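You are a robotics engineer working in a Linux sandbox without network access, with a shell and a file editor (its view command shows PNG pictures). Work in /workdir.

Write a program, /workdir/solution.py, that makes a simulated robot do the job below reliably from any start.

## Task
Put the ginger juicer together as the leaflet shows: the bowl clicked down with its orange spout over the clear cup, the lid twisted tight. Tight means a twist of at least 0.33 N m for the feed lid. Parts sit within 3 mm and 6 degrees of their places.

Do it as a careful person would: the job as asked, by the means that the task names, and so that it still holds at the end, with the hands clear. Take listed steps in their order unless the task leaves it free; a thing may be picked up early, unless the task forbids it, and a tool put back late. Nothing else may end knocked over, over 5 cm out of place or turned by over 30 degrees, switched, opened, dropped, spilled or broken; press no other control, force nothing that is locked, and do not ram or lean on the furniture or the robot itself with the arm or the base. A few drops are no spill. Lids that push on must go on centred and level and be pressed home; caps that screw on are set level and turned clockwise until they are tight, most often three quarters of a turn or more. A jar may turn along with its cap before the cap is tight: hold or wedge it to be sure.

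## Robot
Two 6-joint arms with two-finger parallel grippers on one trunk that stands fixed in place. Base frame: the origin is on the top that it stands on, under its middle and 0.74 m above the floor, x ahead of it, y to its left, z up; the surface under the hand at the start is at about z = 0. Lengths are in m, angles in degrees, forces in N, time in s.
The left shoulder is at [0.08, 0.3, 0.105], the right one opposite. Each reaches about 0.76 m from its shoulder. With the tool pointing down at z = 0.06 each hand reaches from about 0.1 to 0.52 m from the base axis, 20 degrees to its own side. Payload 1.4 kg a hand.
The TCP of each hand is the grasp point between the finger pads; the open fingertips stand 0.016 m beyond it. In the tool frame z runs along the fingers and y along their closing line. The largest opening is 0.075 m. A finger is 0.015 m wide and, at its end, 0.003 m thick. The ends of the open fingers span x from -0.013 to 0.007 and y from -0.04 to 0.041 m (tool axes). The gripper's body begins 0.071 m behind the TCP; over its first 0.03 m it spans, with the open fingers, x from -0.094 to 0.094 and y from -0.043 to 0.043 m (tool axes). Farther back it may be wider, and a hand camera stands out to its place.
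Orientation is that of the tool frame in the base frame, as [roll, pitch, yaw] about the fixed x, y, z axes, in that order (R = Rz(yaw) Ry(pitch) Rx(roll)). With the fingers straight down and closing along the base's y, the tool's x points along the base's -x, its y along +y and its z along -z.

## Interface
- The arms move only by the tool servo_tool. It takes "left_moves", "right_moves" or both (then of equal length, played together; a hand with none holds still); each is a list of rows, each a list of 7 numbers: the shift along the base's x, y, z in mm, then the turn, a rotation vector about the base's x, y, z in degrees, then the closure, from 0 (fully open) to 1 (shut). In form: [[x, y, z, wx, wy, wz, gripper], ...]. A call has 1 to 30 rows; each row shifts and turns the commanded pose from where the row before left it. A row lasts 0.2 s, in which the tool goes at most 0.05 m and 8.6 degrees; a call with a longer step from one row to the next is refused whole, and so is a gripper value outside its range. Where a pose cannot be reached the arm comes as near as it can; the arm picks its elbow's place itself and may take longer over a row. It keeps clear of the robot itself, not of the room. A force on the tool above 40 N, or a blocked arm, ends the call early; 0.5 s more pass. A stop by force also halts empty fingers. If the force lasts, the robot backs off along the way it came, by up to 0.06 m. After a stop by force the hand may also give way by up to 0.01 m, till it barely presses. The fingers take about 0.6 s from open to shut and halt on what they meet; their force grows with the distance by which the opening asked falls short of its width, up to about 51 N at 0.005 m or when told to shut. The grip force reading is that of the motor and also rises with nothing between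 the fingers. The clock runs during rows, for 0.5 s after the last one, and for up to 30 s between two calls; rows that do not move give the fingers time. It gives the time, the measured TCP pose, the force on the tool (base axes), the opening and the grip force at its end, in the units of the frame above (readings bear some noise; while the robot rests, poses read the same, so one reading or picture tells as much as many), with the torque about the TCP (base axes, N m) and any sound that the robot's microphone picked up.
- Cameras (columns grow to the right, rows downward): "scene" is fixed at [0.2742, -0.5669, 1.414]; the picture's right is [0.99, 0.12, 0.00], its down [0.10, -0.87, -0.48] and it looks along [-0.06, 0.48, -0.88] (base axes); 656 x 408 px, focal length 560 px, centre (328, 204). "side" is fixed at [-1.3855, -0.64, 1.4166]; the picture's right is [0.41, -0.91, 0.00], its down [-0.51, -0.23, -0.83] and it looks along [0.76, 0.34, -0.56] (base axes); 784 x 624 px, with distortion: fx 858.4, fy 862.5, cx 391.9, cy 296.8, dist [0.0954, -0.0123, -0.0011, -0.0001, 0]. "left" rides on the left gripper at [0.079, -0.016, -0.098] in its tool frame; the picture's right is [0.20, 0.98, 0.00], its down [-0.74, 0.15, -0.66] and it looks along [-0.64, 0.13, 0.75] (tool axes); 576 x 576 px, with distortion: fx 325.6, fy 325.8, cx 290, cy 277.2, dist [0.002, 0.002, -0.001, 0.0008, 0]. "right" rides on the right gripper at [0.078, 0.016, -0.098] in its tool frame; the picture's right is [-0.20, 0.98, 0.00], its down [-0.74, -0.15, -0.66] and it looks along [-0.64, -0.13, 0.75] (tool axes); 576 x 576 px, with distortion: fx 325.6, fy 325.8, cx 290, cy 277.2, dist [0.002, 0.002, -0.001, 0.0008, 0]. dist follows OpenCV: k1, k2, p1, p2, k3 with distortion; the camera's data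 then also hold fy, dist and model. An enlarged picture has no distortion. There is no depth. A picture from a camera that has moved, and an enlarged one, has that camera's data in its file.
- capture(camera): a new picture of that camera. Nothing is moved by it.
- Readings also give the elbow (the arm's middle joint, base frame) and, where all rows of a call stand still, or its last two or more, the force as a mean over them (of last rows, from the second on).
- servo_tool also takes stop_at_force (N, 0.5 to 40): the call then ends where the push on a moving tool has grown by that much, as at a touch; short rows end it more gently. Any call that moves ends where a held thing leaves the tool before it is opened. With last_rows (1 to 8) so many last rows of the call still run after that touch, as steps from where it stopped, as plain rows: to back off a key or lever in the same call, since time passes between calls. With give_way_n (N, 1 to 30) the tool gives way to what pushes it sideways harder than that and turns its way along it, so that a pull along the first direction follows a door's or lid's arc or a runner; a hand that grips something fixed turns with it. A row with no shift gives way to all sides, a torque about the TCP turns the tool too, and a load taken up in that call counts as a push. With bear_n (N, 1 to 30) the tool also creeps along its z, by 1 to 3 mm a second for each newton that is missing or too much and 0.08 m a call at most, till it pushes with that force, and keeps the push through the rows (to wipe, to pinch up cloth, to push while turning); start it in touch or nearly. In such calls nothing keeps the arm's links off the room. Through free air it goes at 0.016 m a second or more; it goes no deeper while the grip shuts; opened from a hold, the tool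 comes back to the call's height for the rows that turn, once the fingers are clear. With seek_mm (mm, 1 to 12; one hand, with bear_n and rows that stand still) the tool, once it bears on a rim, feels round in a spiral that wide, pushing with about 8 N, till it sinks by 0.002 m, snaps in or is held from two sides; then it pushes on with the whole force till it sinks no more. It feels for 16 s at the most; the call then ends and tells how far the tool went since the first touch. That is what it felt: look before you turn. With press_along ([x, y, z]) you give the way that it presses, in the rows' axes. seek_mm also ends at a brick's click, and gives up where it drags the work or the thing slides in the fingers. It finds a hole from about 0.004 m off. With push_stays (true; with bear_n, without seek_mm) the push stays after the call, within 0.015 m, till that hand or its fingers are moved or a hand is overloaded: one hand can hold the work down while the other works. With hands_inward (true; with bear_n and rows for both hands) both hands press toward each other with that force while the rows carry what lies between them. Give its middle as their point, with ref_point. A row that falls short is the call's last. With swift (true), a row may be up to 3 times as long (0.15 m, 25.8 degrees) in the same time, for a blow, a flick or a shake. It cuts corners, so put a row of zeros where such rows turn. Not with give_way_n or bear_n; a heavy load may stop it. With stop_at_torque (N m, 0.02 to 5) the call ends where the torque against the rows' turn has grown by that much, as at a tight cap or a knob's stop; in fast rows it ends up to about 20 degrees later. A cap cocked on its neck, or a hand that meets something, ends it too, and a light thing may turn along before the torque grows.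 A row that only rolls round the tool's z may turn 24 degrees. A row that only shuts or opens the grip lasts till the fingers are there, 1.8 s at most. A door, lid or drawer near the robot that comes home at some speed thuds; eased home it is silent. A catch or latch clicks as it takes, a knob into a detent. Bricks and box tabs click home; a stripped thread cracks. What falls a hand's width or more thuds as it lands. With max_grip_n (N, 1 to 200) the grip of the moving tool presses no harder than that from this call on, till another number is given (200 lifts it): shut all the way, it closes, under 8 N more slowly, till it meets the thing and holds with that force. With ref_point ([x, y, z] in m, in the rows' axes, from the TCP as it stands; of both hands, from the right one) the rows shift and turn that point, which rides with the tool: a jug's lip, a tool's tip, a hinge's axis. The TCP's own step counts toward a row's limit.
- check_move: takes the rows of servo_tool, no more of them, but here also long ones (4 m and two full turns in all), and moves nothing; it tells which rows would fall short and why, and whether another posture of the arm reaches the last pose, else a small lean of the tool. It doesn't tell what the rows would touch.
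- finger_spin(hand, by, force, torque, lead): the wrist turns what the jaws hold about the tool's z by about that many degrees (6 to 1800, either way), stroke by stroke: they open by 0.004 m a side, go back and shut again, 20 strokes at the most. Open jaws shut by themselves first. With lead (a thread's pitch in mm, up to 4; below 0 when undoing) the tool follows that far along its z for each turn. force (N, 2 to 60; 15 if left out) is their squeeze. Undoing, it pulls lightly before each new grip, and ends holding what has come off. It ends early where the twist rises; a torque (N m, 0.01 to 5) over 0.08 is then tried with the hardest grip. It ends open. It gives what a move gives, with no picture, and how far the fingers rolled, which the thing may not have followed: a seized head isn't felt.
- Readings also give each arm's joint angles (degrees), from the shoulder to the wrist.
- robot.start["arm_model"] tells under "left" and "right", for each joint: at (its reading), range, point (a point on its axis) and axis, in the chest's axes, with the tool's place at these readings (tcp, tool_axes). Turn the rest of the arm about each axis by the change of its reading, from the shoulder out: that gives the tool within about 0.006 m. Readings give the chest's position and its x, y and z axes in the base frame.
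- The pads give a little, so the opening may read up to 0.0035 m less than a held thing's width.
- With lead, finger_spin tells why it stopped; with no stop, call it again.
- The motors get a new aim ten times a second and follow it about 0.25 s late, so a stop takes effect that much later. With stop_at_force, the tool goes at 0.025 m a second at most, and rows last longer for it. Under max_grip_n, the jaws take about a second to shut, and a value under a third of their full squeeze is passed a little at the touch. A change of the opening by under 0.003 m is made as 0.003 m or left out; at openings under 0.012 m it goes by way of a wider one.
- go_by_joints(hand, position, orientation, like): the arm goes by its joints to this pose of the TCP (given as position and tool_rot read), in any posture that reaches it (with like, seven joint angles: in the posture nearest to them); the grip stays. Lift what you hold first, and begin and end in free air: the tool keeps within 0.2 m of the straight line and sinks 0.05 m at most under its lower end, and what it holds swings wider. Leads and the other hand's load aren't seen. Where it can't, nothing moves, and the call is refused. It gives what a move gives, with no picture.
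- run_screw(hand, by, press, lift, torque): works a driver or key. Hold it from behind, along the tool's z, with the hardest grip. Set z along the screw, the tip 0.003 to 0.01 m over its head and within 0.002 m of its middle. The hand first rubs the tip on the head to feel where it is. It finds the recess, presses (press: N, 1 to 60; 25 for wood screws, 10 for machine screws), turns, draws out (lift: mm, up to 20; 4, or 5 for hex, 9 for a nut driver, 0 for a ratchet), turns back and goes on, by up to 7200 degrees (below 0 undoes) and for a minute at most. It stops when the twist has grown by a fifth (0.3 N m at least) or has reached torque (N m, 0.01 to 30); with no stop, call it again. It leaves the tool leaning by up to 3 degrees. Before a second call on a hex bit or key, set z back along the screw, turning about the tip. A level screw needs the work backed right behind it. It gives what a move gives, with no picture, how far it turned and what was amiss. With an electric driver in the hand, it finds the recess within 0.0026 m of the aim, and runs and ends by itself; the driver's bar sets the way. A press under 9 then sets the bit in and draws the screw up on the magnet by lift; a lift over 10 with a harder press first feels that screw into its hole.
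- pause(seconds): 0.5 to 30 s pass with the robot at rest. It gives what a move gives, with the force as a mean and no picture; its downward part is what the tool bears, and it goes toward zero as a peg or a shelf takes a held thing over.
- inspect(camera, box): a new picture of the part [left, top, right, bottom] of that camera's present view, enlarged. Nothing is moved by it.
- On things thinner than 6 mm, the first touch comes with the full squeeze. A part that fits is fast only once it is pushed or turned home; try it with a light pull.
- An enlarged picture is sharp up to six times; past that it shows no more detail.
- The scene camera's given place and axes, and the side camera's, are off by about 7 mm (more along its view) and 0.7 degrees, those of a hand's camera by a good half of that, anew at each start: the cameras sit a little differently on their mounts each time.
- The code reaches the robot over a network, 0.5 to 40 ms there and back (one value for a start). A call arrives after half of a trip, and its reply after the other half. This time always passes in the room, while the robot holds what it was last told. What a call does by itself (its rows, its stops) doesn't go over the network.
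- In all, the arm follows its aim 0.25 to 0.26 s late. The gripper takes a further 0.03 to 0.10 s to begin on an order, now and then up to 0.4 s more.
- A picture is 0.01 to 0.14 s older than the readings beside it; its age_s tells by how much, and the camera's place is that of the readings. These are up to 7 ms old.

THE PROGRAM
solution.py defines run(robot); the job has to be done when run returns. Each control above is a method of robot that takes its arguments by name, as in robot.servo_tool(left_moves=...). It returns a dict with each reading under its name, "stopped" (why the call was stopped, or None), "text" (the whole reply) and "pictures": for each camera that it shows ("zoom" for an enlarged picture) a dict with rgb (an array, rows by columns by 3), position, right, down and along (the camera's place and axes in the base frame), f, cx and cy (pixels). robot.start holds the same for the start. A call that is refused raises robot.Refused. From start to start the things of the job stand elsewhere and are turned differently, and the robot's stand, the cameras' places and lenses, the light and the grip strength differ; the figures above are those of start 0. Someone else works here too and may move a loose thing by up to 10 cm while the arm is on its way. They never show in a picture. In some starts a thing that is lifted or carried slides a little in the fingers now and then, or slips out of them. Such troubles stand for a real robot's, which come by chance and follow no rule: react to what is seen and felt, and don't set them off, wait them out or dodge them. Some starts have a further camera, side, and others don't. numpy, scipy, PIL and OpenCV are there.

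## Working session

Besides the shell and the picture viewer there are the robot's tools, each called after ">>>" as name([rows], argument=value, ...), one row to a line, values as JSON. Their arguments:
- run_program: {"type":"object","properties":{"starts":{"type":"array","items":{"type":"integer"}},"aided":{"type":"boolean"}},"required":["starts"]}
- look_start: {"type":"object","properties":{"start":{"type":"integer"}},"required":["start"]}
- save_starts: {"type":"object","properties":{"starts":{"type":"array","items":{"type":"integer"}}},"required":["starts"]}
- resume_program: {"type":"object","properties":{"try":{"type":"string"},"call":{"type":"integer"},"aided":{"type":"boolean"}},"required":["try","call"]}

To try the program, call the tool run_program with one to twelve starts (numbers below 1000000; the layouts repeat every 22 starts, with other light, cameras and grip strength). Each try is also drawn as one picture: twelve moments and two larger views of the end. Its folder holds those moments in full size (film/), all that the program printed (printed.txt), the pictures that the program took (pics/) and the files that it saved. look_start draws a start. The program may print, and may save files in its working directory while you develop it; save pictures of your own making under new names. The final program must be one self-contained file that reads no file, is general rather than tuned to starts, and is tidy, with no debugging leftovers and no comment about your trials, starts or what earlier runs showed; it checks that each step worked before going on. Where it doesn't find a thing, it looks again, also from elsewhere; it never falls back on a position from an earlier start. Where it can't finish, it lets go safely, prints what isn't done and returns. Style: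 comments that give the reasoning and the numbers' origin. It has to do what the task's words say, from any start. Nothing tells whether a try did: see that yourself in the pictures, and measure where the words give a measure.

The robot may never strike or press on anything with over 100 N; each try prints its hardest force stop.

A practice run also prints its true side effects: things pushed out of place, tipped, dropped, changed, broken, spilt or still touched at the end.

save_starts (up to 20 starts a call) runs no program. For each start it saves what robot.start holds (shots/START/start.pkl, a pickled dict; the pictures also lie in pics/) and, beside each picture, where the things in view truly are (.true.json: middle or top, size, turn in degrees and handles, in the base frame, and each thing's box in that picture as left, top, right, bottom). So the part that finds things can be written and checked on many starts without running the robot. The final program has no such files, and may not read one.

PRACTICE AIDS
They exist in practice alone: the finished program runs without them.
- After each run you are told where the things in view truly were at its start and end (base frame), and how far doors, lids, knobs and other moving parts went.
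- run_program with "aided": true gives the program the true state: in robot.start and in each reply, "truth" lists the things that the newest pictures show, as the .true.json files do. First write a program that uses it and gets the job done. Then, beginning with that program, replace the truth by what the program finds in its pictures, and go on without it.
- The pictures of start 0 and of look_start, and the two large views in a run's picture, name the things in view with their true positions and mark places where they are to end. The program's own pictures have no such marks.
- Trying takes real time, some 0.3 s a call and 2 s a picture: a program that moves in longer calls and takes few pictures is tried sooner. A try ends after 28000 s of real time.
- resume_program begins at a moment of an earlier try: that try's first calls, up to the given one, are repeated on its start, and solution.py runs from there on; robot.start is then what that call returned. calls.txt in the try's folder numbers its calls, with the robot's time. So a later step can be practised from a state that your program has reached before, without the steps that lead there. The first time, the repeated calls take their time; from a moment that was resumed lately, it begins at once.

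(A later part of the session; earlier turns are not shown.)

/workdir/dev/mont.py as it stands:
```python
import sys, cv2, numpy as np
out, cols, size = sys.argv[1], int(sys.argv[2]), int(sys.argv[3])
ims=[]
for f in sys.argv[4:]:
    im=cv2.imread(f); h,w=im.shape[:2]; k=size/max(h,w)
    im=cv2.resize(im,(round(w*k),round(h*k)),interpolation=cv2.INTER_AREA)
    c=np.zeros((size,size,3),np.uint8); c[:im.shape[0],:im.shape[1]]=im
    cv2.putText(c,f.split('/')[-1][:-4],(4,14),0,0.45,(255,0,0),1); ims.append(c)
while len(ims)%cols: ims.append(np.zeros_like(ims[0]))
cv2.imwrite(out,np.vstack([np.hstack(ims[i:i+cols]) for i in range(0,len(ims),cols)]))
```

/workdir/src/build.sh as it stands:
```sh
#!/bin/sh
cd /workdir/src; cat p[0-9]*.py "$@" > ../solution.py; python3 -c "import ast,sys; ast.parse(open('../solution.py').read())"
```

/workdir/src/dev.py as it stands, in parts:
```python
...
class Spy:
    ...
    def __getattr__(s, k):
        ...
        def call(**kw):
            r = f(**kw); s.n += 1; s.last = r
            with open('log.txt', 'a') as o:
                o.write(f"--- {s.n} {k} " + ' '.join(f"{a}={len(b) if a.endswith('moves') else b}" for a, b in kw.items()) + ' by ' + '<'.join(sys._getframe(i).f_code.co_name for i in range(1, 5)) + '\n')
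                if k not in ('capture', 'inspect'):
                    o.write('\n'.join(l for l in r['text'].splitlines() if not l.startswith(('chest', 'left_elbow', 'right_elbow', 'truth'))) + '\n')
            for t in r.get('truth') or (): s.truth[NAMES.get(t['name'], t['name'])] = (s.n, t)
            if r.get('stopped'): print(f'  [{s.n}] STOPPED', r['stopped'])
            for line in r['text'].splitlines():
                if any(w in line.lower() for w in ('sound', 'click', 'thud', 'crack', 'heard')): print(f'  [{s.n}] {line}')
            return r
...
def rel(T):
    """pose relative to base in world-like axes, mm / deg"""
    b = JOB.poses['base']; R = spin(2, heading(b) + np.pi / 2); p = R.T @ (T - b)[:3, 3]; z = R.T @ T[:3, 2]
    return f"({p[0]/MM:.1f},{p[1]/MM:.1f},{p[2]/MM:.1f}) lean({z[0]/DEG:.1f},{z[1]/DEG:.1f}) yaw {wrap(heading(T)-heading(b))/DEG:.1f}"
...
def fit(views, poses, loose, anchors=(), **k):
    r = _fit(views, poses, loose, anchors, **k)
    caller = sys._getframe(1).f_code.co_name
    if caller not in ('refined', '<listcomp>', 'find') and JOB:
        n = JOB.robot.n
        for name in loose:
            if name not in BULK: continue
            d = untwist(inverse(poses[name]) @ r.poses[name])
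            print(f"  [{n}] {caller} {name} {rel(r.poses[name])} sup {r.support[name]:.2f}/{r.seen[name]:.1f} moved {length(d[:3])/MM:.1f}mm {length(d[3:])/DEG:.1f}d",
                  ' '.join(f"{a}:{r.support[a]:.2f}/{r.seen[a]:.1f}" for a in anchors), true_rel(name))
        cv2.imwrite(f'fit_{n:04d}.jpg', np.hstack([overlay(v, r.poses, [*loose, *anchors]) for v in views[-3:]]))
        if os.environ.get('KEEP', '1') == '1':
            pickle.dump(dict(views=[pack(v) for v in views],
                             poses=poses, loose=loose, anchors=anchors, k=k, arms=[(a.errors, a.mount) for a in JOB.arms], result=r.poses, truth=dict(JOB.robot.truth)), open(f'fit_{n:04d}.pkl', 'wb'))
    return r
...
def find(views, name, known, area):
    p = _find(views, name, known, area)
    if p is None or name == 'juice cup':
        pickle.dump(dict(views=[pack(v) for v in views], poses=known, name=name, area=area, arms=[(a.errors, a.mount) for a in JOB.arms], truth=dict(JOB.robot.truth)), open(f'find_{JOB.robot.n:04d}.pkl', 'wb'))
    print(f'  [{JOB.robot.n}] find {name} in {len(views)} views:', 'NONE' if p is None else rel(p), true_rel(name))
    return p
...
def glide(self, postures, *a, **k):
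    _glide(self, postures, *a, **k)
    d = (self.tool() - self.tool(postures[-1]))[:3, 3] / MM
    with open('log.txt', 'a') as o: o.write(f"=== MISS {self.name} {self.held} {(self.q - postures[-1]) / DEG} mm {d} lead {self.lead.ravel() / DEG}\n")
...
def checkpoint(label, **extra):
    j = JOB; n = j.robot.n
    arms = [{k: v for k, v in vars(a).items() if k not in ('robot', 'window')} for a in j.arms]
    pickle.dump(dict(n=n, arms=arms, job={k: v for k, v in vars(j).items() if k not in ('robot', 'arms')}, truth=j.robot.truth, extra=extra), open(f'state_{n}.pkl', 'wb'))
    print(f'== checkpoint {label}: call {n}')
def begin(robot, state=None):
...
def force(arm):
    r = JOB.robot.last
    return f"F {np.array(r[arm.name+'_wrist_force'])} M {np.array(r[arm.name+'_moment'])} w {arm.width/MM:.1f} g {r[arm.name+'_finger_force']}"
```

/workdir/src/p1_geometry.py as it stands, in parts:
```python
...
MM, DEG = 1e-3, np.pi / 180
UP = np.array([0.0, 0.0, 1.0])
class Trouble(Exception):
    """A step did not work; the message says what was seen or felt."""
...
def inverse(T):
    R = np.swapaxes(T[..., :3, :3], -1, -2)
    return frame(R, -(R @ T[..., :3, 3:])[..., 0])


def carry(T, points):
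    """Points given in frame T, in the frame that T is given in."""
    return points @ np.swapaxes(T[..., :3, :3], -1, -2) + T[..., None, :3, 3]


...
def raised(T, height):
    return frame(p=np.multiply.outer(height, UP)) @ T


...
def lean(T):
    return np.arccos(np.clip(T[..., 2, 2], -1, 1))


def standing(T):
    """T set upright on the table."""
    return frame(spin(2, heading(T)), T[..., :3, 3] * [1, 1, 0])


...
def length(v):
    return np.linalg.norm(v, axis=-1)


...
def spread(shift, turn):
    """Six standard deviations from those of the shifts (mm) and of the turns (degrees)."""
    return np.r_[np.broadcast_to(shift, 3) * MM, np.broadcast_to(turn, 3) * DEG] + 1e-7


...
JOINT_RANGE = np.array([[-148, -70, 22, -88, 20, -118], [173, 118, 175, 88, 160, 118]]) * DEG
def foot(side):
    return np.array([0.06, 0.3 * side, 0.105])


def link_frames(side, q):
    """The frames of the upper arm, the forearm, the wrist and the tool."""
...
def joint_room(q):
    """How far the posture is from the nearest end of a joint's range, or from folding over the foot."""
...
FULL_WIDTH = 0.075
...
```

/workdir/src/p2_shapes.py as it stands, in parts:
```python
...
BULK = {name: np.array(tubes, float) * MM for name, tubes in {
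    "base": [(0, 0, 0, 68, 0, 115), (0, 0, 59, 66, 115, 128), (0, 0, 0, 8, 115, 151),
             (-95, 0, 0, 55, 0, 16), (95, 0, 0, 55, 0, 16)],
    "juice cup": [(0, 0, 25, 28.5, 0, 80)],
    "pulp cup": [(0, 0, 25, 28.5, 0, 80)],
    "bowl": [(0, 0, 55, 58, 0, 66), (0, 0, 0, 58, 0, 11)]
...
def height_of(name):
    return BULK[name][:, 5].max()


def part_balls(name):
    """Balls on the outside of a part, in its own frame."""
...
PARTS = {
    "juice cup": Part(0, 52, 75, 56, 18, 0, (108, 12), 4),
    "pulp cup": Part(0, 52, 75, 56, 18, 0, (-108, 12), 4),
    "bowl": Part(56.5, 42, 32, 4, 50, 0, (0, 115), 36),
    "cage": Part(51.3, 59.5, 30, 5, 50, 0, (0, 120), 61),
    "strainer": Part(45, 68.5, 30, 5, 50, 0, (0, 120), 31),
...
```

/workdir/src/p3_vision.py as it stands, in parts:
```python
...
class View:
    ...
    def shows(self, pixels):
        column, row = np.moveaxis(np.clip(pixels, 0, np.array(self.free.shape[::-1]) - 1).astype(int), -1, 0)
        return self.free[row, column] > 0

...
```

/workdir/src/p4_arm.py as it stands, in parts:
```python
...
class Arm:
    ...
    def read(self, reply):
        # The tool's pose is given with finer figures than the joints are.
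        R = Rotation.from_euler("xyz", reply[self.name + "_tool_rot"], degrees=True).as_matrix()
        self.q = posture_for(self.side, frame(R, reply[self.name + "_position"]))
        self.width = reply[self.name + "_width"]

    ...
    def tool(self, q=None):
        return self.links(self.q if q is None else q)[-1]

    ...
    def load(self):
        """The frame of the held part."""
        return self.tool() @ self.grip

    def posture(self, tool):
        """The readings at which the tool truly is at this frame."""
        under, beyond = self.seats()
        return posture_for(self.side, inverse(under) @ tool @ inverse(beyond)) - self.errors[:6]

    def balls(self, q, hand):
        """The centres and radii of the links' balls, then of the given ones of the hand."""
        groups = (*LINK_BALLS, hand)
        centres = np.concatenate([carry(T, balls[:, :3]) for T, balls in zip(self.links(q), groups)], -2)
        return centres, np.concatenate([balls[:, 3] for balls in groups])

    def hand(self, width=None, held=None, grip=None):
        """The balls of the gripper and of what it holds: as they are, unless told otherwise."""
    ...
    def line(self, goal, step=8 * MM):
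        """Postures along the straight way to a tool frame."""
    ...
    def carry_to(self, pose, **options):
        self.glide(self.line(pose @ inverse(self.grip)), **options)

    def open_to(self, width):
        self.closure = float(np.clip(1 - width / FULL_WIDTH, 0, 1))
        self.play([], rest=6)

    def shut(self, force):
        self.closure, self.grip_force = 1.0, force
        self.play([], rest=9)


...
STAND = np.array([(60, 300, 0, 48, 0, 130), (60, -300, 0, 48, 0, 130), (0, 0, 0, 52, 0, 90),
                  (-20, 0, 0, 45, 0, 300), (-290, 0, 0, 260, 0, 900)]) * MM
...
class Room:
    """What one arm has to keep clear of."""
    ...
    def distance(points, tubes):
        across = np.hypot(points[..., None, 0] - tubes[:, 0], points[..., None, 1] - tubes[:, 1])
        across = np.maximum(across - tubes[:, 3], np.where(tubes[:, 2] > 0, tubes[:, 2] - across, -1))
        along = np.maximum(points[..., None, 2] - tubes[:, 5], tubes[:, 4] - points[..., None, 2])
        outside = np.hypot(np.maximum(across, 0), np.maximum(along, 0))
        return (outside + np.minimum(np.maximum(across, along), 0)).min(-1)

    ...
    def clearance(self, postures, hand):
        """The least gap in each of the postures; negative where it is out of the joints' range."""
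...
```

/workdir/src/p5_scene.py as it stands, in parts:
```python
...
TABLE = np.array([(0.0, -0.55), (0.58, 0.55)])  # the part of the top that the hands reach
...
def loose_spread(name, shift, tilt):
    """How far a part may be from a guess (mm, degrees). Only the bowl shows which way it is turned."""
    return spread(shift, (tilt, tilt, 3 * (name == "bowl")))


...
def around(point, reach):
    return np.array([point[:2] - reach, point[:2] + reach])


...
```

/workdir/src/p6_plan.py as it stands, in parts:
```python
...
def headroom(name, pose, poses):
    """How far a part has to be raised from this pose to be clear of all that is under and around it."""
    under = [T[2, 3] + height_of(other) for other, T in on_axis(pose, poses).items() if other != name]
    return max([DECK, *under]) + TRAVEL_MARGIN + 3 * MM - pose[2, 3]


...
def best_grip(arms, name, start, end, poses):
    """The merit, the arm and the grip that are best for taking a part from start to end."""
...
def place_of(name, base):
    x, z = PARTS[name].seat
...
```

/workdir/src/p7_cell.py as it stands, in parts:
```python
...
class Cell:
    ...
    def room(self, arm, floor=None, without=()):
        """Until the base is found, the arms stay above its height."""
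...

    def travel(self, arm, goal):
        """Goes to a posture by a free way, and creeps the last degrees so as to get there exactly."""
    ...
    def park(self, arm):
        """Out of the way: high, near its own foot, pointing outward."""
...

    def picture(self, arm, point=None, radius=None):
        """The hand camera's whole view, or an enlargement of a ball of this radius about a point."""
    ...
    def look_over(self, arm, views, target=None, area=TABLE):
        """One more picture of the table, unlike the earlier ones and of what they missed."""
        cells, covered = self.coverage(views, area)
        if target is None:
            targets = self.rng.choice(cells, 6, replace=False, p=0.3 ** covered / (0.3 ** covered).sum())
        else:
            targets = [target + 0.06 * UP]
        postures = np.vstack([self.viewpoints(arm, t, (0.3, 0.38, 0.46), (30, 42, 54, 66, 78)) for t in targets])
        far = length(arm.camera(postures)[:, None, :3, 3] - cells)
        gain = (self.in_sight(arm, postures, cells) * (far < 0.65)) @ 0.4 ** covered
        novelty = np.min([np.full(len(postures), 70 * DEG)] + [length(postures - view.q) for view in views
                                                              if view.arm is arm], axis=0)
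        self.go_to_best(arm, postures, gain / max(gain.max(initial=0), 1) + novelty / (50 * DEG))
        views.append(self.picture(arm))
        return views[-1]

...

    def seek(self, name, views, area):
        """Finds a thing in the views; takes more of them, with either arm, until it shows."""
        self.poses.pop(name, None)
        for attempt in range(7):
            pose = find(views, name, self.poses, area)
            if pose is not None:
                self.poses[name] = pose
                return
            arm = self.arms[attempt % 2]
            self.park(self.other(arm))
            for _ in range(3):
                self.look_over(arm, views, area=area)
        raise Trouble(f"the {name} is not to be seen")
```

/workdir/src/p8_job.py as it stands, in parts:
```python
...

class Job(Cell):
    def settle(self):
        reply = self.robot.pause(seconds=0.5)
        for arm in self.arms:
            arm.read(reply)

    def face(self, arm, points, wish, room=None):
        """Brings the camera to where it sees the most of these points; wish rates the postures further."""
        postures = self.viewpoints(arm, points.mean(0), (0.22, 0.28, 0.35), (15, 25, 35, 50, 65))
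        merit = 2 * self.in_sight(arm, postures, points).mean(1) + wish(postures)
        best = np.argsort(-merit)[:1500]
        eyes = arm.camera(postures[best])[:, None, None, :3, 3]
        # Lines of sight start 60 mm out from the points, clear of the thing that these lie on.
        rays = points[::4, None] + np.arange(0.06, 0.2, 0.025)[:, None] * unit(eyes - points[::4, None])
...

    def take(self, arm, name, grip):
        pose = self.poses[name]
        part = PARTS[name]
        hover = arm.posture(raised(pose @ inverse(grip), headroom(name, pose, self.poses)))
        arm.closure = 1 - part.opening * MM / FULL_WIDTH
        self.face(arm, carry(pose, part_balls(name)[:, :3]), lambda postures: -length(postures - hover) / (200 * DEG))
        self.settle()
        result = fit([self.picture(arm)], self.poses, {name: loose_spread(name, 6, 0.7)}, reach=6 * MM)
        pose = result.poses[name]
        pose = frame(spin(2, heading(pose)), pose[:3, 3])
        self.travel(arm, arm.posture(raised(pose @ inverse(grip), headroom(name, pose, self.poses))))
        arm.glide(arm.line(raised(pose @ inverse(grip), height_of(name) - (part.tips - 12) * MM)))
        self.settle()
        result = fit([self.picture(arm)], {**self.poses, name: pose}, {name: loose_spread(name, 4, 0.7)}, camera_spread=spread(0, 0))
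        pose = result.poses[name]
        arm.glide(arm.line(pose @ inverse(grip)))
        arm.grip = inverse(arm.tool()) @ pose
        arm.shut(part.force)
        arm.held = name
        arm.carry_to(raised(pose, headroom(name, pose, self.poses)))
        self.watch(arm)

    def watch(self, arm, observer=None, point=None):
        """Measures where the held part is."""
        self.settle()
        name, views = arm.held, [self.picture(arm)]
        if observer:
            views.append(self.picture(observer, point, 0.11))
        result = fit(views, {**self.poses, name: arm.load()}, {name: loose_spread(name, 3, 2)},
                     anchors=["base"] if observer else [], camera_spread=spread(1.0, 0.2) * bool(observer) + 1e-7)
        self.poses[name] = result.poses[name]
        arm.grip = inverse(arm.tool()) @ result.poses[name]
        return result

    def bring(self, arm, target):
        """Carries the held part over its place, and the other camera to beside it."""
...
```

>>> run_program(starts=[25], aided=true)

```text
start 25: the program crashed; ended at 216 s after 86 calls; force stops 0; side effects: none; picture: runs/017_start25/film.png
truly, at the start (base frame, m): pulp cup middle [0.102, -0.172, 0.04], turned -23.0 degrees; juice cup middle [0.161, 0.034, 0.04], turned -139.0 degrees; wiper cage middle [0.253, 0.343, 0.035], turned 155.0 degrees; cone strainer middle [0.27, -0.205, 0.04], turned -90.0 degrees; juicer auger middle [0.464, -0.098, 0.041], turned -85.0 degrees; juicer pusher middle [0.155, 0.16, 0.042], turned -96.0 degrees; juicer bowl middle [0.418, 0.3, 0.033], turned -82.0 degrees; feed lid middle [0.419, -0.233, 0.05], turned -67.0 degrees; drip pan middle [0.281, -0.496, 0.015], turned -65.0 degrees; cross bar middle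 [0.44, -0.52, 0.012], turned -87.0 degrees; juicer base middle [0.33, 0.045, 0.076], turned -90.0 degrees; juicer leaflet middle [0.619, 0.045, 0.133], turned -90.0 degrees; honey press frame middle [0.33, -0.705, 0.08], turned -90.0 degrees
truly, at the end (base frame, m): pulp cup middle [0.102, -0.172, 0.04], turned -23.0 degrees; juice cup middle [0.21, -0.046, 0.04], turned -138.0 degrees; wiper cage middle [0.253, 0.343, 0.035], turned 155.0 degrees; cone strainer middle [0.27, -0.205, 0.04], turned -90.0 degrees; juicer auger middle [0.464, -0.098, 0.041], turned -85.0 degrees; juicer pusher middle [0.155, 0.16, 0.042], turned -96.0 degrees; juicer bowl middle [0.418, 0.3, 0.033], turned -82.0 degrees; feed lid middle [0.419, -0.233, 0.05], turned -67.0 degrees; juicer base middle [0.33, 0.045, 0.076], turned -90.0 degrees; walnut tray middle [0.22, 0.7, 0.014], turned -90.0 degrees
 (-60,-250,0..80) tilt 0 yaw 0
  [70] find pulp cup in 20 views: (-229.9,-218.7,-0.1) lean(0.0,0.0) yaw 89.6 | true[70] (-228,-217,0..80) tilt 0 yaw 67
  [70] find bowl in 20 views: (87.9,257.1,-0.6) lean(0.0,-0.0) yaw 6.4 | true[70] (88,255,0..66) tilt 0 yaw 8
  [70] find pusher in 20 views: (-176.0,115.9,0.0) lean(0.0,-0.0) yaw 89.6 | true[70] (-175,115,0..83) tilt 0 yaw -6
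  [70] find auger in 20 views: (134.2,-143.6,0.0) lean(-0.0,0.0) yaw 89.6 | true[70] (134,-143,0..82) tilt 0 yaw 5
  [70] find juice cup in 20 views: (-169.9,-11.5,-0.2) lean(0.0,-0.0) yaw 89.6 | true[70] (-169,-11,0..80) tilt 0 yaw -49
juice cup (-169.9,-11.5,-0.2) lean(0.0,-0.0) yaw 89.6 | true[70] (-169,-11,0..80) tilt 0 yaw -49
pulp cup (-229.9,-218.7,-0.1) lean(0.0,0.0) yaw 89.6 | true[70] (-228,-217,0..80) tilt 0 yaw 67
bowl (87.9,257.1,-0.6) lean(0.0,-0.0) yaw 6.4 | true[70] (88,255,0..66) tilt 0 yaw 8
cage (-78.5,296.6,0.1) lean(0.0,-0.0) yaw 89.6 | true[70] (-77,298,0..70) tilt 0 yaw -115
strainer (-60.4,-251.5,-0.1) lean(-0.0,0.0) yaw 89.6 | true[70] (-60,-250,0..80) tilt 0 yaw 0
auger (134.2,-143.6,0.0) lean(-0.0,0.0) yaw 89.6 | true[70] (134,-143,0..82) tilt 0 yaw 5
lid (88.7,-277.6,0.1) lean(0.0,0.0) yaw 89.6 | true[70] (89,-278,0..100) tilt 0 yaw 23
pusher (-176.0,115.9,0.0) lean(0.0,-0.0) yaw 89.6 | true[70] (-175,115,0..83) tilt 0 yaw -6
== checkpoint surveyed: call 72
plan juice cup right 1.2694901967642096 30.0
  [76] take juice cup (-174.9,-5.5,-7.5) lean(0.1,-0.0) yaw 89.6 sup 0.07/1.0 moved 10.8mm 0.1d  | true[76] (-120,-91,0..80) tilt 0 yaw -48
  [81] take juice cup (-176.6,-4.0,-8.0) lean(1.3,0.4) yaw 89.6 sup 0.08/1.0 moved 2.3mm 1.3d  | true[81] (-120,-91,0..80) tilt 0 yaw -48
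  [86] watch juice cup (-171.5,-6.1,118.0) lean(-1.3,2.1) yaw 89.7 sup 0.15/0.8 moved 5.4mm 3.2d  | true[86] (-120,-91,0..80) tilt 0 yaw -48
Traceback (most recent call last):
  File "solution.py", line 1479, in run
    job.take(arm, name, grip); print(force(arm))
                                     ~~~~~^^^^^
  File "solution.py", line 1468, in force
    return f"F {np.array(r[arm.name+'_wrist_force'])} M {np.array(r[arm.name+'_moment'])} w {arm.width/MM:.1f} g {r[arm.name+'_finger_force']}"
                         ~^^^^^^^^^^^^^^^^^^^^^^^^^
KeyError: 'right_wrist_force'
```

```bash
cd /workdir/src; python3 - <<'E'
s=open('p7_cell.py').read()
old=s[s.index("    def seek(self"):]
s=s.replace(old,'''    def seek(self, name, views, area):
        """Finds a thing in the views; takes more of them, with either arm and ever wider, until it shows."""
        self.poses.pop(name, None)
        near, far = sorted(self.arms, key=lambda arm: length(foot(arm.side)[:2] - area.mean(0)))
        for attempt, arm in enumerate((near, near, far, near, far, near, far, None)):
            pose = find(views, name, self.poses, area) if len(views) > 1 else None
            if pose is not None:
                self.poses[name] = pose
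                return
            if arm is None:
                raise Trouble(f"the {name} is not to be seen")
            if attempt == 3 and name in PARTS:
                area = TABLE
            self.park(self.other(arm))
            for _ in range(3):
                self.look_over(arm, views, area=area)
''')
s=s.replace("targets = self.rng.choice(cells, 6, replace=False, p=","targets = self.rng.choice(cells, 6, p=")
open('p7_cell.py','w').write(s)

s=open('p8_job.py').read()
old=s[s.index("    def take(self"):s.index("    def watch(self")]
s=s.replace(old,'''    def on_table(self):
        return [name for name in PARTS if name in self.poses and name not in self.mounted]

    def look_again(self, arm, name, near):
        """Checks that the part and its neighbours still stand where they did. Seeks those that do not."""
        self.face(arm, carry(self.poses[name], part_balls(name)[:, :3]),
                  lambda postures: -length(postures - near) / (200 * DEG))
        self.settle()
        view = self.picture(arm)
        result = fit([view], self.poses, {other: loose_spread(other, 4, 0.3) for other in self.on_table()},
                     reach=6 * MM, camera_spread=spread(2, 0.4))
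        gone = [other for other in self.on_table() if result.support[other] < 0.2
                and (other == name or result.seen[other] > 0.6)]
        before = {other: self.poses.pop(other) for other in gone}
        for other, pose in before.items():
            self.seek(other, [view], around(pose[:3, 3], 0.14))
        if any(length((self.poses[other] - pose)[:3, 3]) > 8 * MM for other, pose in before.items()):
            return False
        if name not in gone:
            self.poses[name] = standing(result.poses[name])
        return True

    def take(self, arm, name, grip):
        """Picks a part up. False if it, or a neighbour, turned out to be elsewhere."""
        part = PARTS[name]

        def over(height):
            return raised(self.poses[name] @ inverse(grip), height)

        lift = headroom(name, self.poses[name], self.poses)
        arm.closure = 1 - part.opening * MM / FULL_WIDTH
        if not self.look_again(arm, name, arm.posture(over(lift))):
            return False
        self.travel(arm, arm.posture(over(lift)))
        # From 12 mm over the part the camera gives its place in the hand's own terms.
        arm.glide(arm.line(over(height_of(name) - (part.tips - 12) * MM)))
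        self.settle()
        result = fit([self.picture(arm)], self.poses, {name: loose_spread(name, 4, 0.7)}, camera_spread=spread(0, 0))
        if result.support[name] < 0.2:
            arm.glide(arm.line(over(lift)))
            return False
        pose = result.poses[name]
        arm.glide(arm.line(pose @ inverse(grip)))
        arm.grip = inverse(arm.tool()) @ pose
        arm.shut(part.force)
        print('width', arm.width / MM)
        arm.held = name
        arm.carry_to(raised(pose, lift))
        self.watch(arm)
        return True

    def fetch(self, name, target):
        for _ in range(4):
            for arm in self.arms:
                self.park(arm)
            merit, arm, grip = best_grip(self.arms, name, self.poses[name], target, self.poses)
            print('plan', name, arm.name, merit, 180 - lean(grip) / DEG)
            if self.take(arm, name, grip):
                return arm

''')
s=s.replace('''class Job(Cell):
''','''class Job(Cell):
    def __init__(self, robot):
        super().__init__(robot)
        self.mounted = []

''')
open('p8_job.py','w').write(s)
s=open('dev.py').read()
s=s.replace("r = f(**kw); s.n += 1; s.last = r","r = f(**kw); s.n += 1; s.last = r if 'left_position' in r else s.last")
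s=s.replace("            if name not in BULK: continue","            if name not in BULK or (len(loose) > 1 and r.seen[name] < 0.3): continue")
open('dev.py','w').write(s)
E
cat > x1.py <<'E'
def run(robot):
    job, _ = begin(robot, '/workdir/runs/017_start25/state_72.pkl'); job.mounted = []
    for name in ('juice cup', 'pulp cup'):
        target = place_of(name, job.poses['base'])
        arm = job.fetch(name, target); print(force(arm))
        target = job.bring(arm, target); obs = job.other(arm)
        for h in (30, 12, 6, 0):
            arm.carry_to(raised(target, h * MM)); print('h', h, rel(arm.load()), force(arm))
            job.watch(arm, obs, target[:3, 3] + 0.03 * UP)
        arm.held = None; arm.open_to(PARTS[name].opening * MM)
        arm.glide(arm.line(raised(arm.tool(), 0.1)))
        job.settle()
        r = fit([job.picture(obs, target[:3, 3] + 0.03 * UP, 0.11)], job.poses, {name: loose_spread(name, 3, 2)}, ['base'])
        job.poses[name] = r.poses[name]; job.mounted.append(name)
        job.park(obs); job.park(arm)
        checkpoint(name)
E
./build.sh dev.py x1.py; grep MISS ../runs/017_start25/log.txt | cut -c1-100 | head -30
```

```text
=== MISS right None [-0.83 -0.24 -0.16  0.41 -0.78 -0.15] mm [-2.3  0.4  0.7] lead [-0.33 -0.7  -0.8
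=== MISS left None [-0.22 -0.25  0.24 -0.27  0.2   0.22] mm [ 0.91  0.98 -0.03] lead [-0.33 -0.7  -0
=== MISS left None [ 0.06  0.28  0.4   0.03 -0.12  0.38] mm [-0.85 -0.03 -3.87] lead [-0.33 -0.7  -0
=== MISS left None [ 0.12  0.01  0.03  0.1  -0.64  0.3 ] mm [-1.28  0.29 -1.93] lead [-0.33 -0.7  -0
=== MISS left None [ 0.79 -0.46  0.56 -0.13  0.58  0.51] mm [-1.51  0.38 -1.21] lead [-0.33 -0.7  -0
=== MISS left None [ 0.28 -0.07  0.57 -0.18  0.44  0.49] mm [-0.01 -0.02 -2.91] lead [-0.33 -0.7  -0
=== MISS left None [ 0.11  0.13  0.29 -0.25  0.6  -0.2 ] mm [-0.29  0.29 -3.25] lead [-0.33 -0.7  -0
=== MISS left None [ 0.01 -1.03  0.91 -0.36 -0.11  0.04] mm [-2.72  1.28 -0.63] lead [-0.33 -0.7  -0
=== MISS left None [ 0.12 -0.33  0.39 -0.2   0.32  0.27] mm [-0.51  0.79  0.44] lead [-0.33 -0.7  -0
=== MISS left None [-0.12 -0.88  1.01 -0.29 -0.24 -0.24] mm [-2.48  0.41 -3.25] lead [-0.33 -0.7  -0
=== MISS left None [-0.07 -1.02  1.49 -0.77  0.51  0.09] mm [-0.08  2.19 -0.44] lead [-0.33 -0.7  -0
=== MISS left None [-0.31 -0.35  0.2   0.26 -0.49 -0.03] mm [-1.62 -1.37 -0.68] lead [-0.33 -0.7  -0
=== MISS right None [ 0.18  0.59 -0.16  0.1  -0.2   0.34] mm [-1.15  1.49 -2.29] lead [-0.33 -0.7  -
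=== MISS right None [ 0.23  0.3  -0.4   0.58  0.06  0.13] mm [-1.34  0.08 -0.13] lead [-0.33 -0.7  -
=== MISS right None [ 0.31  0.28 -0.13  0.11  0.08  0.51] mm [-1.06  1.13 -1.14] lead [-0.33 -0.7  -
=== MISS right None [ 0.13  0.44 -0.18  0.38 -0.39  0.21] mm [-1.33  0.94 -2.35] lead [-0.33 -0.7  -
=== MISS right None [-0.14  0.25 -0.23  0.34 -0.5  -0.08] mm [-0.61  0.29 -0.6 ] lead [-0.33 -0.7  -
=== MISS right None [0.27 0.28 0.13 0.1  0.25 0.56] mm [-0.34  0.78 -2.09] lead [-0.33 -0.7  -0.8  -
=== MISS right None [ 0.2  -0.15  0.56 -0.23  0.31  0.32] mm [-0.64  0.17 -2.68] lead [-0.33 -0.7  -
=== MISS right None [ 0.23 -0.23  0.31 -0.64  0.63  0.66] mm [-0.13  1.08 -0.21] lead [-0.33 -0.7  -
=== MISS right None [ 0.28 -0.66  0.72 -0.35  0.03  0.64] mm [-2.96 -0.86  1.9 ] lead [-0.33 -0.7  -
=== MISS right None [ 0.27 -1.02  1.45 -1.11  0.46  0.65] mm [-1.88 -0.32  0.7 ] lead [-0.33 -0.7  -
=== MISS right None [ 0.17 -0.79  0.54  0.39  0.11  0.06] mm [-3.16  2.82 -1.59] lead [-0.33 -0.7  -
=== MISS right None [ 0.13 -0.56  0.87 -0.19  0.27  0.33] mm [-1.46 -2.8  -1.01] lead [-0.33 -0.7  -
=== MISS right None [ 0.34  0.31  0.22 -0.05  0.1   0.41] mm [-1.96  0.22 -2.91] lead [-0.33 -0.7  -
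=== MISS right None [ 0.16  0.4   0.15 -0.31  0.19  0.34] mm [-0.44  0.44 -2.92] lead [-0.33 -0.76 -
=== MISS right None [ 0.47 -0.08 -0.12  0.04  0.37  0.3 ] mm [-1.79  0.81  0.82] lead [-0.49 -0.75 -
=== MISS right juice cup [-0.12 -0.19  0.54 -0.12 -0.1  -0.11] mm [ 0.05 -1.49 -1.54] lead [-0.49 -0
```

>>> resume_program(try="017_start25", call=72, aided=true)

```text
start 25: the program crashed; ended at 309 s after 66 calls; force stops 0; side effects: none; picture: runs/018_start25/film.png
truly, at the start (base frame, m): pulp cup middle [0.102, -0.172, 0.04], turned -23.0 degrees; juice cup middle [0.161, 0.034, 0.04], turned -139.0 degrees; wiper cage middle [0.253, 0.343, 0.035], turned 155.0 degrees; cone strainer middle [0.27, -0.205, 0.04], turned -90.0 degrees; juicer auger middle [0.464, -0.098, 0.041], turned -85.0 degrees; juicer pusher middle [0.155, 0.16, 0.042], turned -96.0 degrees; juicer bowl middle [0.418, 0.3, 0.033], turned -82.0 degrees; feed lid middle [0.419, -0.233, 0.05], turned -67.0 degrees; drip pan middle [0.281, -0.496, 0.015], turned -65.0 degrees; cross bar middle [0.44, -0.52, 0.012], turned -87.0 degrees; juicer base middle [0.33, 0.045, 0.076], turned -90.0 degrees; juicer leaflet middle [0.619, 0.045, 0.133], turned -90.0 degrees; honey press frame middle [0.33, -0.705, 0.08], turned -90.0 degrees
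truly, at the end (base frame, m): pulp cup middle [0.102, -0.172, 0.04], turned -23.0 degrees; juice cup middle [0.33, -0.063, 0.052], turned -67.0 degrees; wiper cage middle [0.253, 0.343, 0.035], turned 155.0 degrees; cone strainer middle [0.27, -0.205, 0.04], turned -90.0 degrees; juicer auger middle [0.464, -0.098, 0.041], turned -85.0 degrees; juicer pusher middle [0.155, 0.16, 0.042], turned -96.0 degrees; juicer bowl middle [0.418, 0.3, 0.033], turned -82.0 degrees; feed lid middle [0.419, -0.233, 0.05], turned -67.0 degrees; drip pan middle [0.281, -0.496, 0.015], turned -65.0 degrees; juicer base middle [0.33, 0.045, 0.076], turned -90.0 degrees; cross bar middle [0.44, -0.52, 0.012], turned -87.0 degrees; honey press frame middle [0.33, -0.705, 0.08], turned -90.0 degrees
/1.1 | true[115] (-1,-107,19..102) tilt 2 yaw 23
h 6 (-0.4,-108.7,16.2) lean(0.0,0.5) yaw 160.0 F [4.7 5.3 1.8] M [-0.12  0.06 -0.08] w 54.5 g 14.2
  [119] watch juice cup (-0.4,-109.1,16.2) lean(-0.7,0.7) yaw 160.0 sup 0.53/1.3 moved 0.4mm 0.7d base:0.61/1.1 | true[119] (-1,-108,15..96) tilt 1 yaw 23
h 0 (0.3,-108.1,13.8) lean(-0.4,-0.1) yaw 160.1 F [-0.9  1.1  2.7] M [-0.13  0.07 -0.06] w 54.5 g 15.1
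  [123] watch juice cup (0.8,-108.4,15.2) lean(-1.7,-0.1) yaw 160.2 sup 0.48/1.3 moved 1.6mm 1.3d base:0.61/1.1 | true[123] (0,-108,13..94) tilt 1 yaw 23
  [127] run juice cup (3.3,-110.6,12.1) lean(-1.0,1.2) yaw 160.1 sup 0.49/1.0 moved 4.5mm 1.5d base:0.68/0.5 | true[127] (0,-108,12..92) tilt 0 yaw 23
== checkpoint juice cup: call 131
plan pulp cup left 1.3373679581046773 35.00000000000003
  [135] look_again pulp cup (-230.6,-220.4,-2.4) lean(0.1,-0.0) yaw 89.6 sup 0.63/1.0 moved 3.0mm 0.1d  | true[135] (-228,-217,0..80) tilt 0 yaw 67
  [135] look_again strainer (-60.1,-252.3,-0.8) lean(0.0,0.1) yaw 89.6 sup 0.57/1.0 moved 1.1mm 0.1d  | true[135] (-60,-250,0..80) tilt 0 yaw 0
  [135] look_again lid (87.5,-277.9,1.0) lean(0.1,0.1) yaw 89.6 sup 0.77/0.4 moved 1.6mm 0.1d  | true[135] (89,-278,0..100) tilt 0 yaw 23
Traceback (most recent call last):
  File "solution.py", line 1518, in run
    arm = job.fetch(name, target); print(force(arm))
  File "solution.py", line 1379, in fetch
    if self.take(arm, name, grip):
       ~~~~~~~~~^^^^^^^^^^^^^^^^^
  File "solution.py", line 1355, in take
    self.travel(arm, arm.posture(over(lift)))
    ~~~~~~~~~~~^^^^^^^^^^^^^^^^^^^^^^^^^^^^^^
  File "solution.py", line 1154, in travel
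    arm.glide([goal], learn=False)
    ~~~~~~~~~^^^^^^^^^^^^^^^^^^^^^
  File "solution.py", line 1489, in glide
    _glide(self, postures, *a, **k)
    ~~~~~~^^^^^^^^^^^^^^^^^^^^^^^^^
  File "solution.py", line 771, in glide
    self.play(np.vstack([path[0] + lead[0], path[1:] + lead]), rest)
    ~~~~~~~~~^^^^^^^^^^^^^^^^^^^^^^^^^^^^^^^^^^^^^^^^^^^^^^^^^^^^^^^
  File "solution.py", line 1485, in play
    return _play(self, commands, *a, **k)
  File "solution.py", line 744, in play
    raise Trouble(f"the {self.name} arm was stopped: {reply['stopped'] or 'out of reach'}")
<run_path>.Trouble: the left arm was stopped: out of reach
```

```bash
cd /workdir/runs/018_start25; head -n 32 printed.txt | cut -c1-200; grep -n -B14 -A3 "out of reach" log.txt | cut -c1-250 | head -60; ls; python3 ../../dev/mont.py /tmp/a.png 2 0 2>/dev/null; python3 - <<'E'
import cv2,glob,numpy as np
f=sorted(glob.glob('fit_*.jpg')); ims=[cv2.imread(x) for x in f]; print(f)
g=lambda n:cv2.imread(f'fit_{n:04d}.jpg')
E
```

```text
plan juice cup right 1.2694901967642096 30.0
  [76] look_again juice cup (-171.8,-8.1,-5.3) lean(0.0,0.0) yaw 89.6 sup 0.06/1.0 moved 6.5mm 0.0d  | true[76] (-120,-91,0..80) tilt 0 yaw -48
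  [76] look_again bowl (88.5,256.6,-0.9) lean(-0.0,-0.1) yaw 4.7 sup 0.48/0.5 moved 0.9mm 1.7d  | true[76] (88,255,0..66) tilt 0 yaw 8
  [76] look_again pusher (-177.9,116.7,-0.6) lean(0.0,-0.1) yaw 89.6 sup 0.65/1.0 moved 2.2mm 0.1d  | true[76] (-175,115,0..83) tilt 0 yaw -6
  [87] find juice cup in 4 views: (-122.0,-90.8,0.0) lean(0.0,0.0) yaw 89.6 | true[87] (-120,-91,0..80) tilt 0 yaw -48
plan juice cup right 1.2694901967543708 30.0
  [93] look_again juice cup (-121.4,-91.2,0.1) lean(-0.2,-0.1) yaw 89.6 sup 0.64/1.0 moved 0.7mm 0.2d  | true[93] (-120,-91,0..80) tilt 0 yaw -48
  [93] look_again bowl (86.9,259.0,-1.4) lean(0.0,-0.0) yaw 5.7 sup 0.48/0.6 moved 2.3mm 0.7d  | true[93] (88,255,0..66) tilt 0 yaw 8
  [93] look_again strainer (-59.0,-251.7,-1.3) lean(-0.0,0.1) yaw 89.6 sup 0.66/0.6 moved 1.9mm 0.1d  | true[93] (-60,-250,0..80) tilt 0 yaw 0
  [93] look_again lid (87.7,-277.4,0.0) lean(0.0,-0.0) yaw 89.6 sup 0.74/0.9 moved 1.0mm 0.0d  | true[93] (89,-278,0..100) tilt 0 yaw 23
  [98] take juice cup (-119.3,-90.1,-0.4) lean(-0.9,-0.5) yaw 89.6 sup 0.56/1.0 moved 2.4mm 1.1d  | true[98] (-120,-91,0..80) tilt 0 yaw -48
width 54.5
  [103] watch juice cup (-122.7,-94.0,116.8) lean(-2.2,0.4) yaw 89.7 sup 0.46/0.8 moved 2.7mm 1.6d  | true[103] (-122,-93,115..196) tilt 1 yaw -47
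F [ 0.1 -4.3 -5.1] M [ 0.05 -0.07 -0.07] w 54.5 g 14.9
h 30 (-2.3,-107.9,40.3) lean(0.5,0.5) yaw 160.2 F [2.2 0.1 2.1] M [-0.12  0.05 -0.05] w 54.5 g 14.5
  [111] watch juice cup (-0.1,-109.1,40.1) lean(0.3,1.6) yaw 160.2 sup 0.48/1.3 moved 2.5mm 1.1d base:0.67/1.1 | true[111] (0,-108,37..121) tilt 3 yaw 23
h 12 (0.2,-109.1,22.6) lean(0.1,0.4) yaw 159.9 F [5.4 4.8 1.4] M [-0.12  0.02 -0.06] w 54.5 g 14.8
  [115] watch juice cup (-1.2,-107.8,21.3) lean(0.4,1.5) yaw 159.9 sup 0.54/1.3 moved 2.2mm 1.2d base:0.64/1.1 | true[115] (-1,-107,19..102) tilt 2 yaw 23
h 6 (-0.4,-108.7,16.2) lean(0.0,0.5) yaw 160.0 F [4.7 5.3 1.8] M [-0.12  0.06 -0.08] w 54.5 g 14.2
  [119] watch juice cup (-0.4,-109.1,16.2) lean(-0.7,0.7) yaw 160.0 sup 0.53/1.3 moved 0.4mm 0.7d base:0.61/1.1 | true[119] (-1,-108,15..96) tilt 1 yaw 23
h 0 (0.3,-108.1,13.8) lean(-0.4,-0.1) yaw 160.1 F [-0.9  1.1  2.7] M [-0.13  0.07 -0.06] w 54.5 g 15.1
  [123] watch juice cup (0.8,-108.4,15.2) lean(-1.7,-0.1) yaw 160.2 sup 0.48/1.3 moved 1.6mm 1.3d base:0.61/1.1 | true[123] (0,-108,13..94) tilt 1 yaw 23
  [127] run juice cup (3.3,-110.6,12.1) lean(-1.0,1.2) yaw 160.1 sup 0.49/1.0 moved 4.5mm 1.5d base:0.68/0.5 | true[127] (0,-108,12..92) tilt 0 yaw 23
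== checkpoint juice cup: call 131
plan pulp cup left 1.3373679581046773 35.00000000000003
  [135] look_again pulp cup (-230.6,-220.4,-2.4) lean(0.1,-0.0) yaw 89.6 sup 0.63/1.0 moved 3.0mm 0.1d  | true[135] (-228,-217,0..80) tilt 0 yaw 67
  [135] look_again strainer (-60.1,-252.3,-0.8) lean(0.0,0.1) yaw 89.6 sup 0.57/1.0 moved 1.1mm 0.1d  | true[135] (-60,-250,0..80) tilt 0 yaw 0
  [135] look_again lid (87.5,-277.9,1.0) lean(0.1,0.1) yaw 89.6 sup 0.77/0.4 moved 1.6mm 0.1d  | true[135] (89,-278,0..100) tilt 0 yaw 23
Traceback (most recent call last):
927-right_width: 0.0751
928-right_finger_force: 0.1
929-right_joint angles: [-37.5, -33.0, 0.0, 96.4, 64.8, 89.1, 1.5]
930-left joints allow a turn about the tool's z of: [100.0, -130.0]
931-=== play left from [ 83.07  22.97  65.7   52.54  77.43 -13.41] via 2: [ 83.   21.9  67.4  51.4  75.7 -13.6] [ 84.6  25.   62.9  53.7  79.6 -12.7]
932---- 137 servo_tool left_moves=6 max_grip_n=200 by call<play<play<glide
933-time: 307.8
934-left_position: [0.0863, -0.1807, 0.2028]
935-left_tool_rot: [-178.8, 41.3, 78.5]
936-left_wrist_force: [-0.7, 9.7, -6.3]
937-left_moment: [-0.05, -0.02, -0.12]
938-left_width: 0.0751
939-left_finger_force: 0.1
940-left_joint angles: [83.7, 21.7, 0.0, 67.5, 51.2, 77.2, -13.7]
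941:left hand out of reach, approached as far as the arm can: row 2 (row 2: the arm would meet the other arm; short by 0.004 m and 1.0 degrees)
942-right_position: [0.2448, -0.437, 0.3065]
943-right_tool_rot: [177.2, 51.7, 140.2]
944-right_wrist_force: [1.4, 0.4, 3.7]
calls.txt
film
film.png
find_0087.pkl
fit_0076.jpg
fit_0076.pkl
fit_0093.jpg
fit_0093.pkl
fit_0098.jpg
fit_0098.pkl
fit_0103.jpg
fit_0103.pkl
fit_0111.jpg
fit_0111.pkl
fit_0115.jpg
fit_0115.pkl
fit_0119.jpg
fit_0119.pkl
fit_0123.jpg
fit_0123.pkl
fit_0127.jpg
fit_0127.pkl
fit_0135.jpg
fit_0135.pkl
log.txt
pics
printed.txt
solution.py
state_131.pkl
['fit_0076.jpg', 'fit_0093.jpg', 'fit_0098.jpg', 'fit_0103.jpg', 'fit_0111.jpg', 'fit_0115.jpg', 'fit_0119.jpg', 'fit_0123.jpg', 'fit_0127.jpg', 'fit_0135.jpg']
```

```bash
cd /workdir/runs/018_start25; cat > /workdir/src/show.py <<'E'
import cv2,sys,numpy as np
d=sys.argv[1]; ims=[]
for n in sys.argv[2:]:
    im=cv2.imread(f'/workdir/runs/{d}/fit_{int(n):04d}.jpg'); ims+=[im[:,i:i+576] for i in range(0,im.shape[1],576)]
cols=min(3,len(ims)) if len(ims)!=4 else 2
while len(ims)%cols: ims.append(ims[0]*0)
o=np.vstack([np.hstack(ims[i:i+cols]) for i in range(0,len(ims),cols)])
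if o.shape[1]>1500: o=cv2.resize(o,None,fx=1500/o.shape[1],fy=1500/o.shape[1],interpolation=cv2.INTER_AREA)
cv2.imwrite('/tmp/a.png',o)
E
python3 ../../src/show.py 018_start25 98 103 115 127 135; ls film
```

```text
00_0s.png
01_17s.png
02_38s.png
03_54s.png
04_75s.png
05_99s.png
06_117s.png
07_138s.png
08_192s.png
09_227s.png
10_270s.png
11_309s.png
```

View /tmp/a.png

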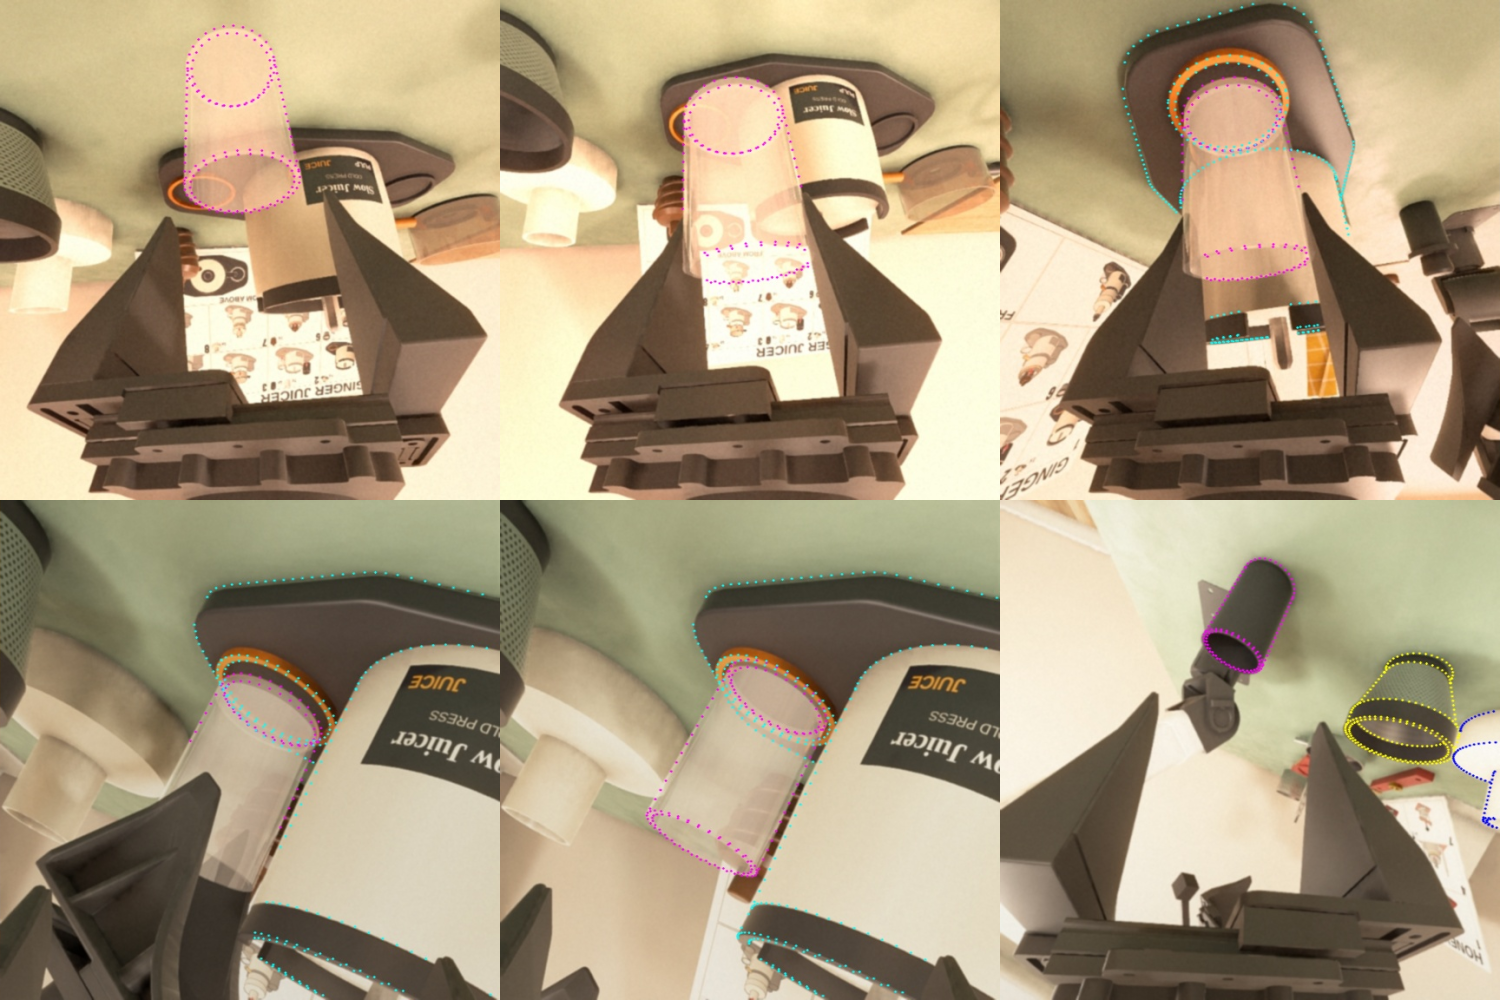

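```bash
cd /workdir/src; cat > x2.py <<'E'
def run(robot):
    job, _ = begin(robot, '/workdir/runs/018_start25/state_131.pkl')
    a, b = job.arms
    for arm in job.arms: arm.errors = arm.errors * 0
    rng = np.random.default_rng(1); room = Room(a, b, {}, -1); hand = a.hand(); out = []
    groups = np.repeat(['upper', 'fore', 'wrist', 'hand'], [6, 5, 2, len(hand)])
    cb, rb = b.balls(b.q, b.hand()); gb = np.repeat(['upper', 'fore', 'wrist', 'hand'], [6, 5, 2, len(hand)])
    def gaps(q):
        c, r = a.balls(q, hand); d = length(c[:, None] - cb) - r[:, None] - rb; i, j = np.unravel_index(d.argmin(), d.shape)
        s = Room.distance(c[6:], STAND) - r[6:]; own = length(c[13:, None] - c[:7]) - r[13:, None] - r[:7]
        return f"other {d.min()/MM:.0f} {groups[i]}{i}-{gb[j]}{j} stand {s.min()/MM:.0f} {groups[6+s.argmin()]} at {c[6+s.argmin()]} own {own.min()/MM:.0f}"
    for k in range(50):
        while True:
            q = rng.uniform(*JOINT_RANGE); q[0] = rng.uniform(55, 110) * DEG
            if joint_room(q) > 3 * DEG and 0.12 < a.tool(q)[2, 3] < 0.45 and -0.05 < room.clearance(q[None], hand)[0] < 0.005: break
        q0 = q.copy(); q0[0] = 20 * DEG
        path = np.vstack([np.linspace(a.command, q0, 10), np.linspace(q0, q, 21)[1:]][:2])
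        path[10:, 0] = np.r_[np.linspace(20 * DEG, q[0] - 15 * DEG, 5), q[0] - np.arange(14, -1, -1) * DEG]
        T = link_frames(1, path)[-1]
        rows = np.c_[np.diff(T[:, :3, 3], axis=0) / MM, Rotation.from_matrix(T[1:, :3, :3] @ np.swapaxes(T[:-1, :3, :3], 1, 2)).as_rotvec() / DEG, np.zeros(len(T) - 1)]
        try: r = robot.check_move(left_moves=rows.tolist())
        except robot.Refused as e: print('refused', e); continue
        import re
        m = re.search(r'row (\d+): ([^;]*)', r['text'])
        if m: print('SHORT', m.group(1), m.group(2)[:40], '|', gaps(path[int(m.group(1))]))
        else: print('ok   ', gaps(q))
E
./build.sh dev.py x2.py
```

```text
(no output)
```

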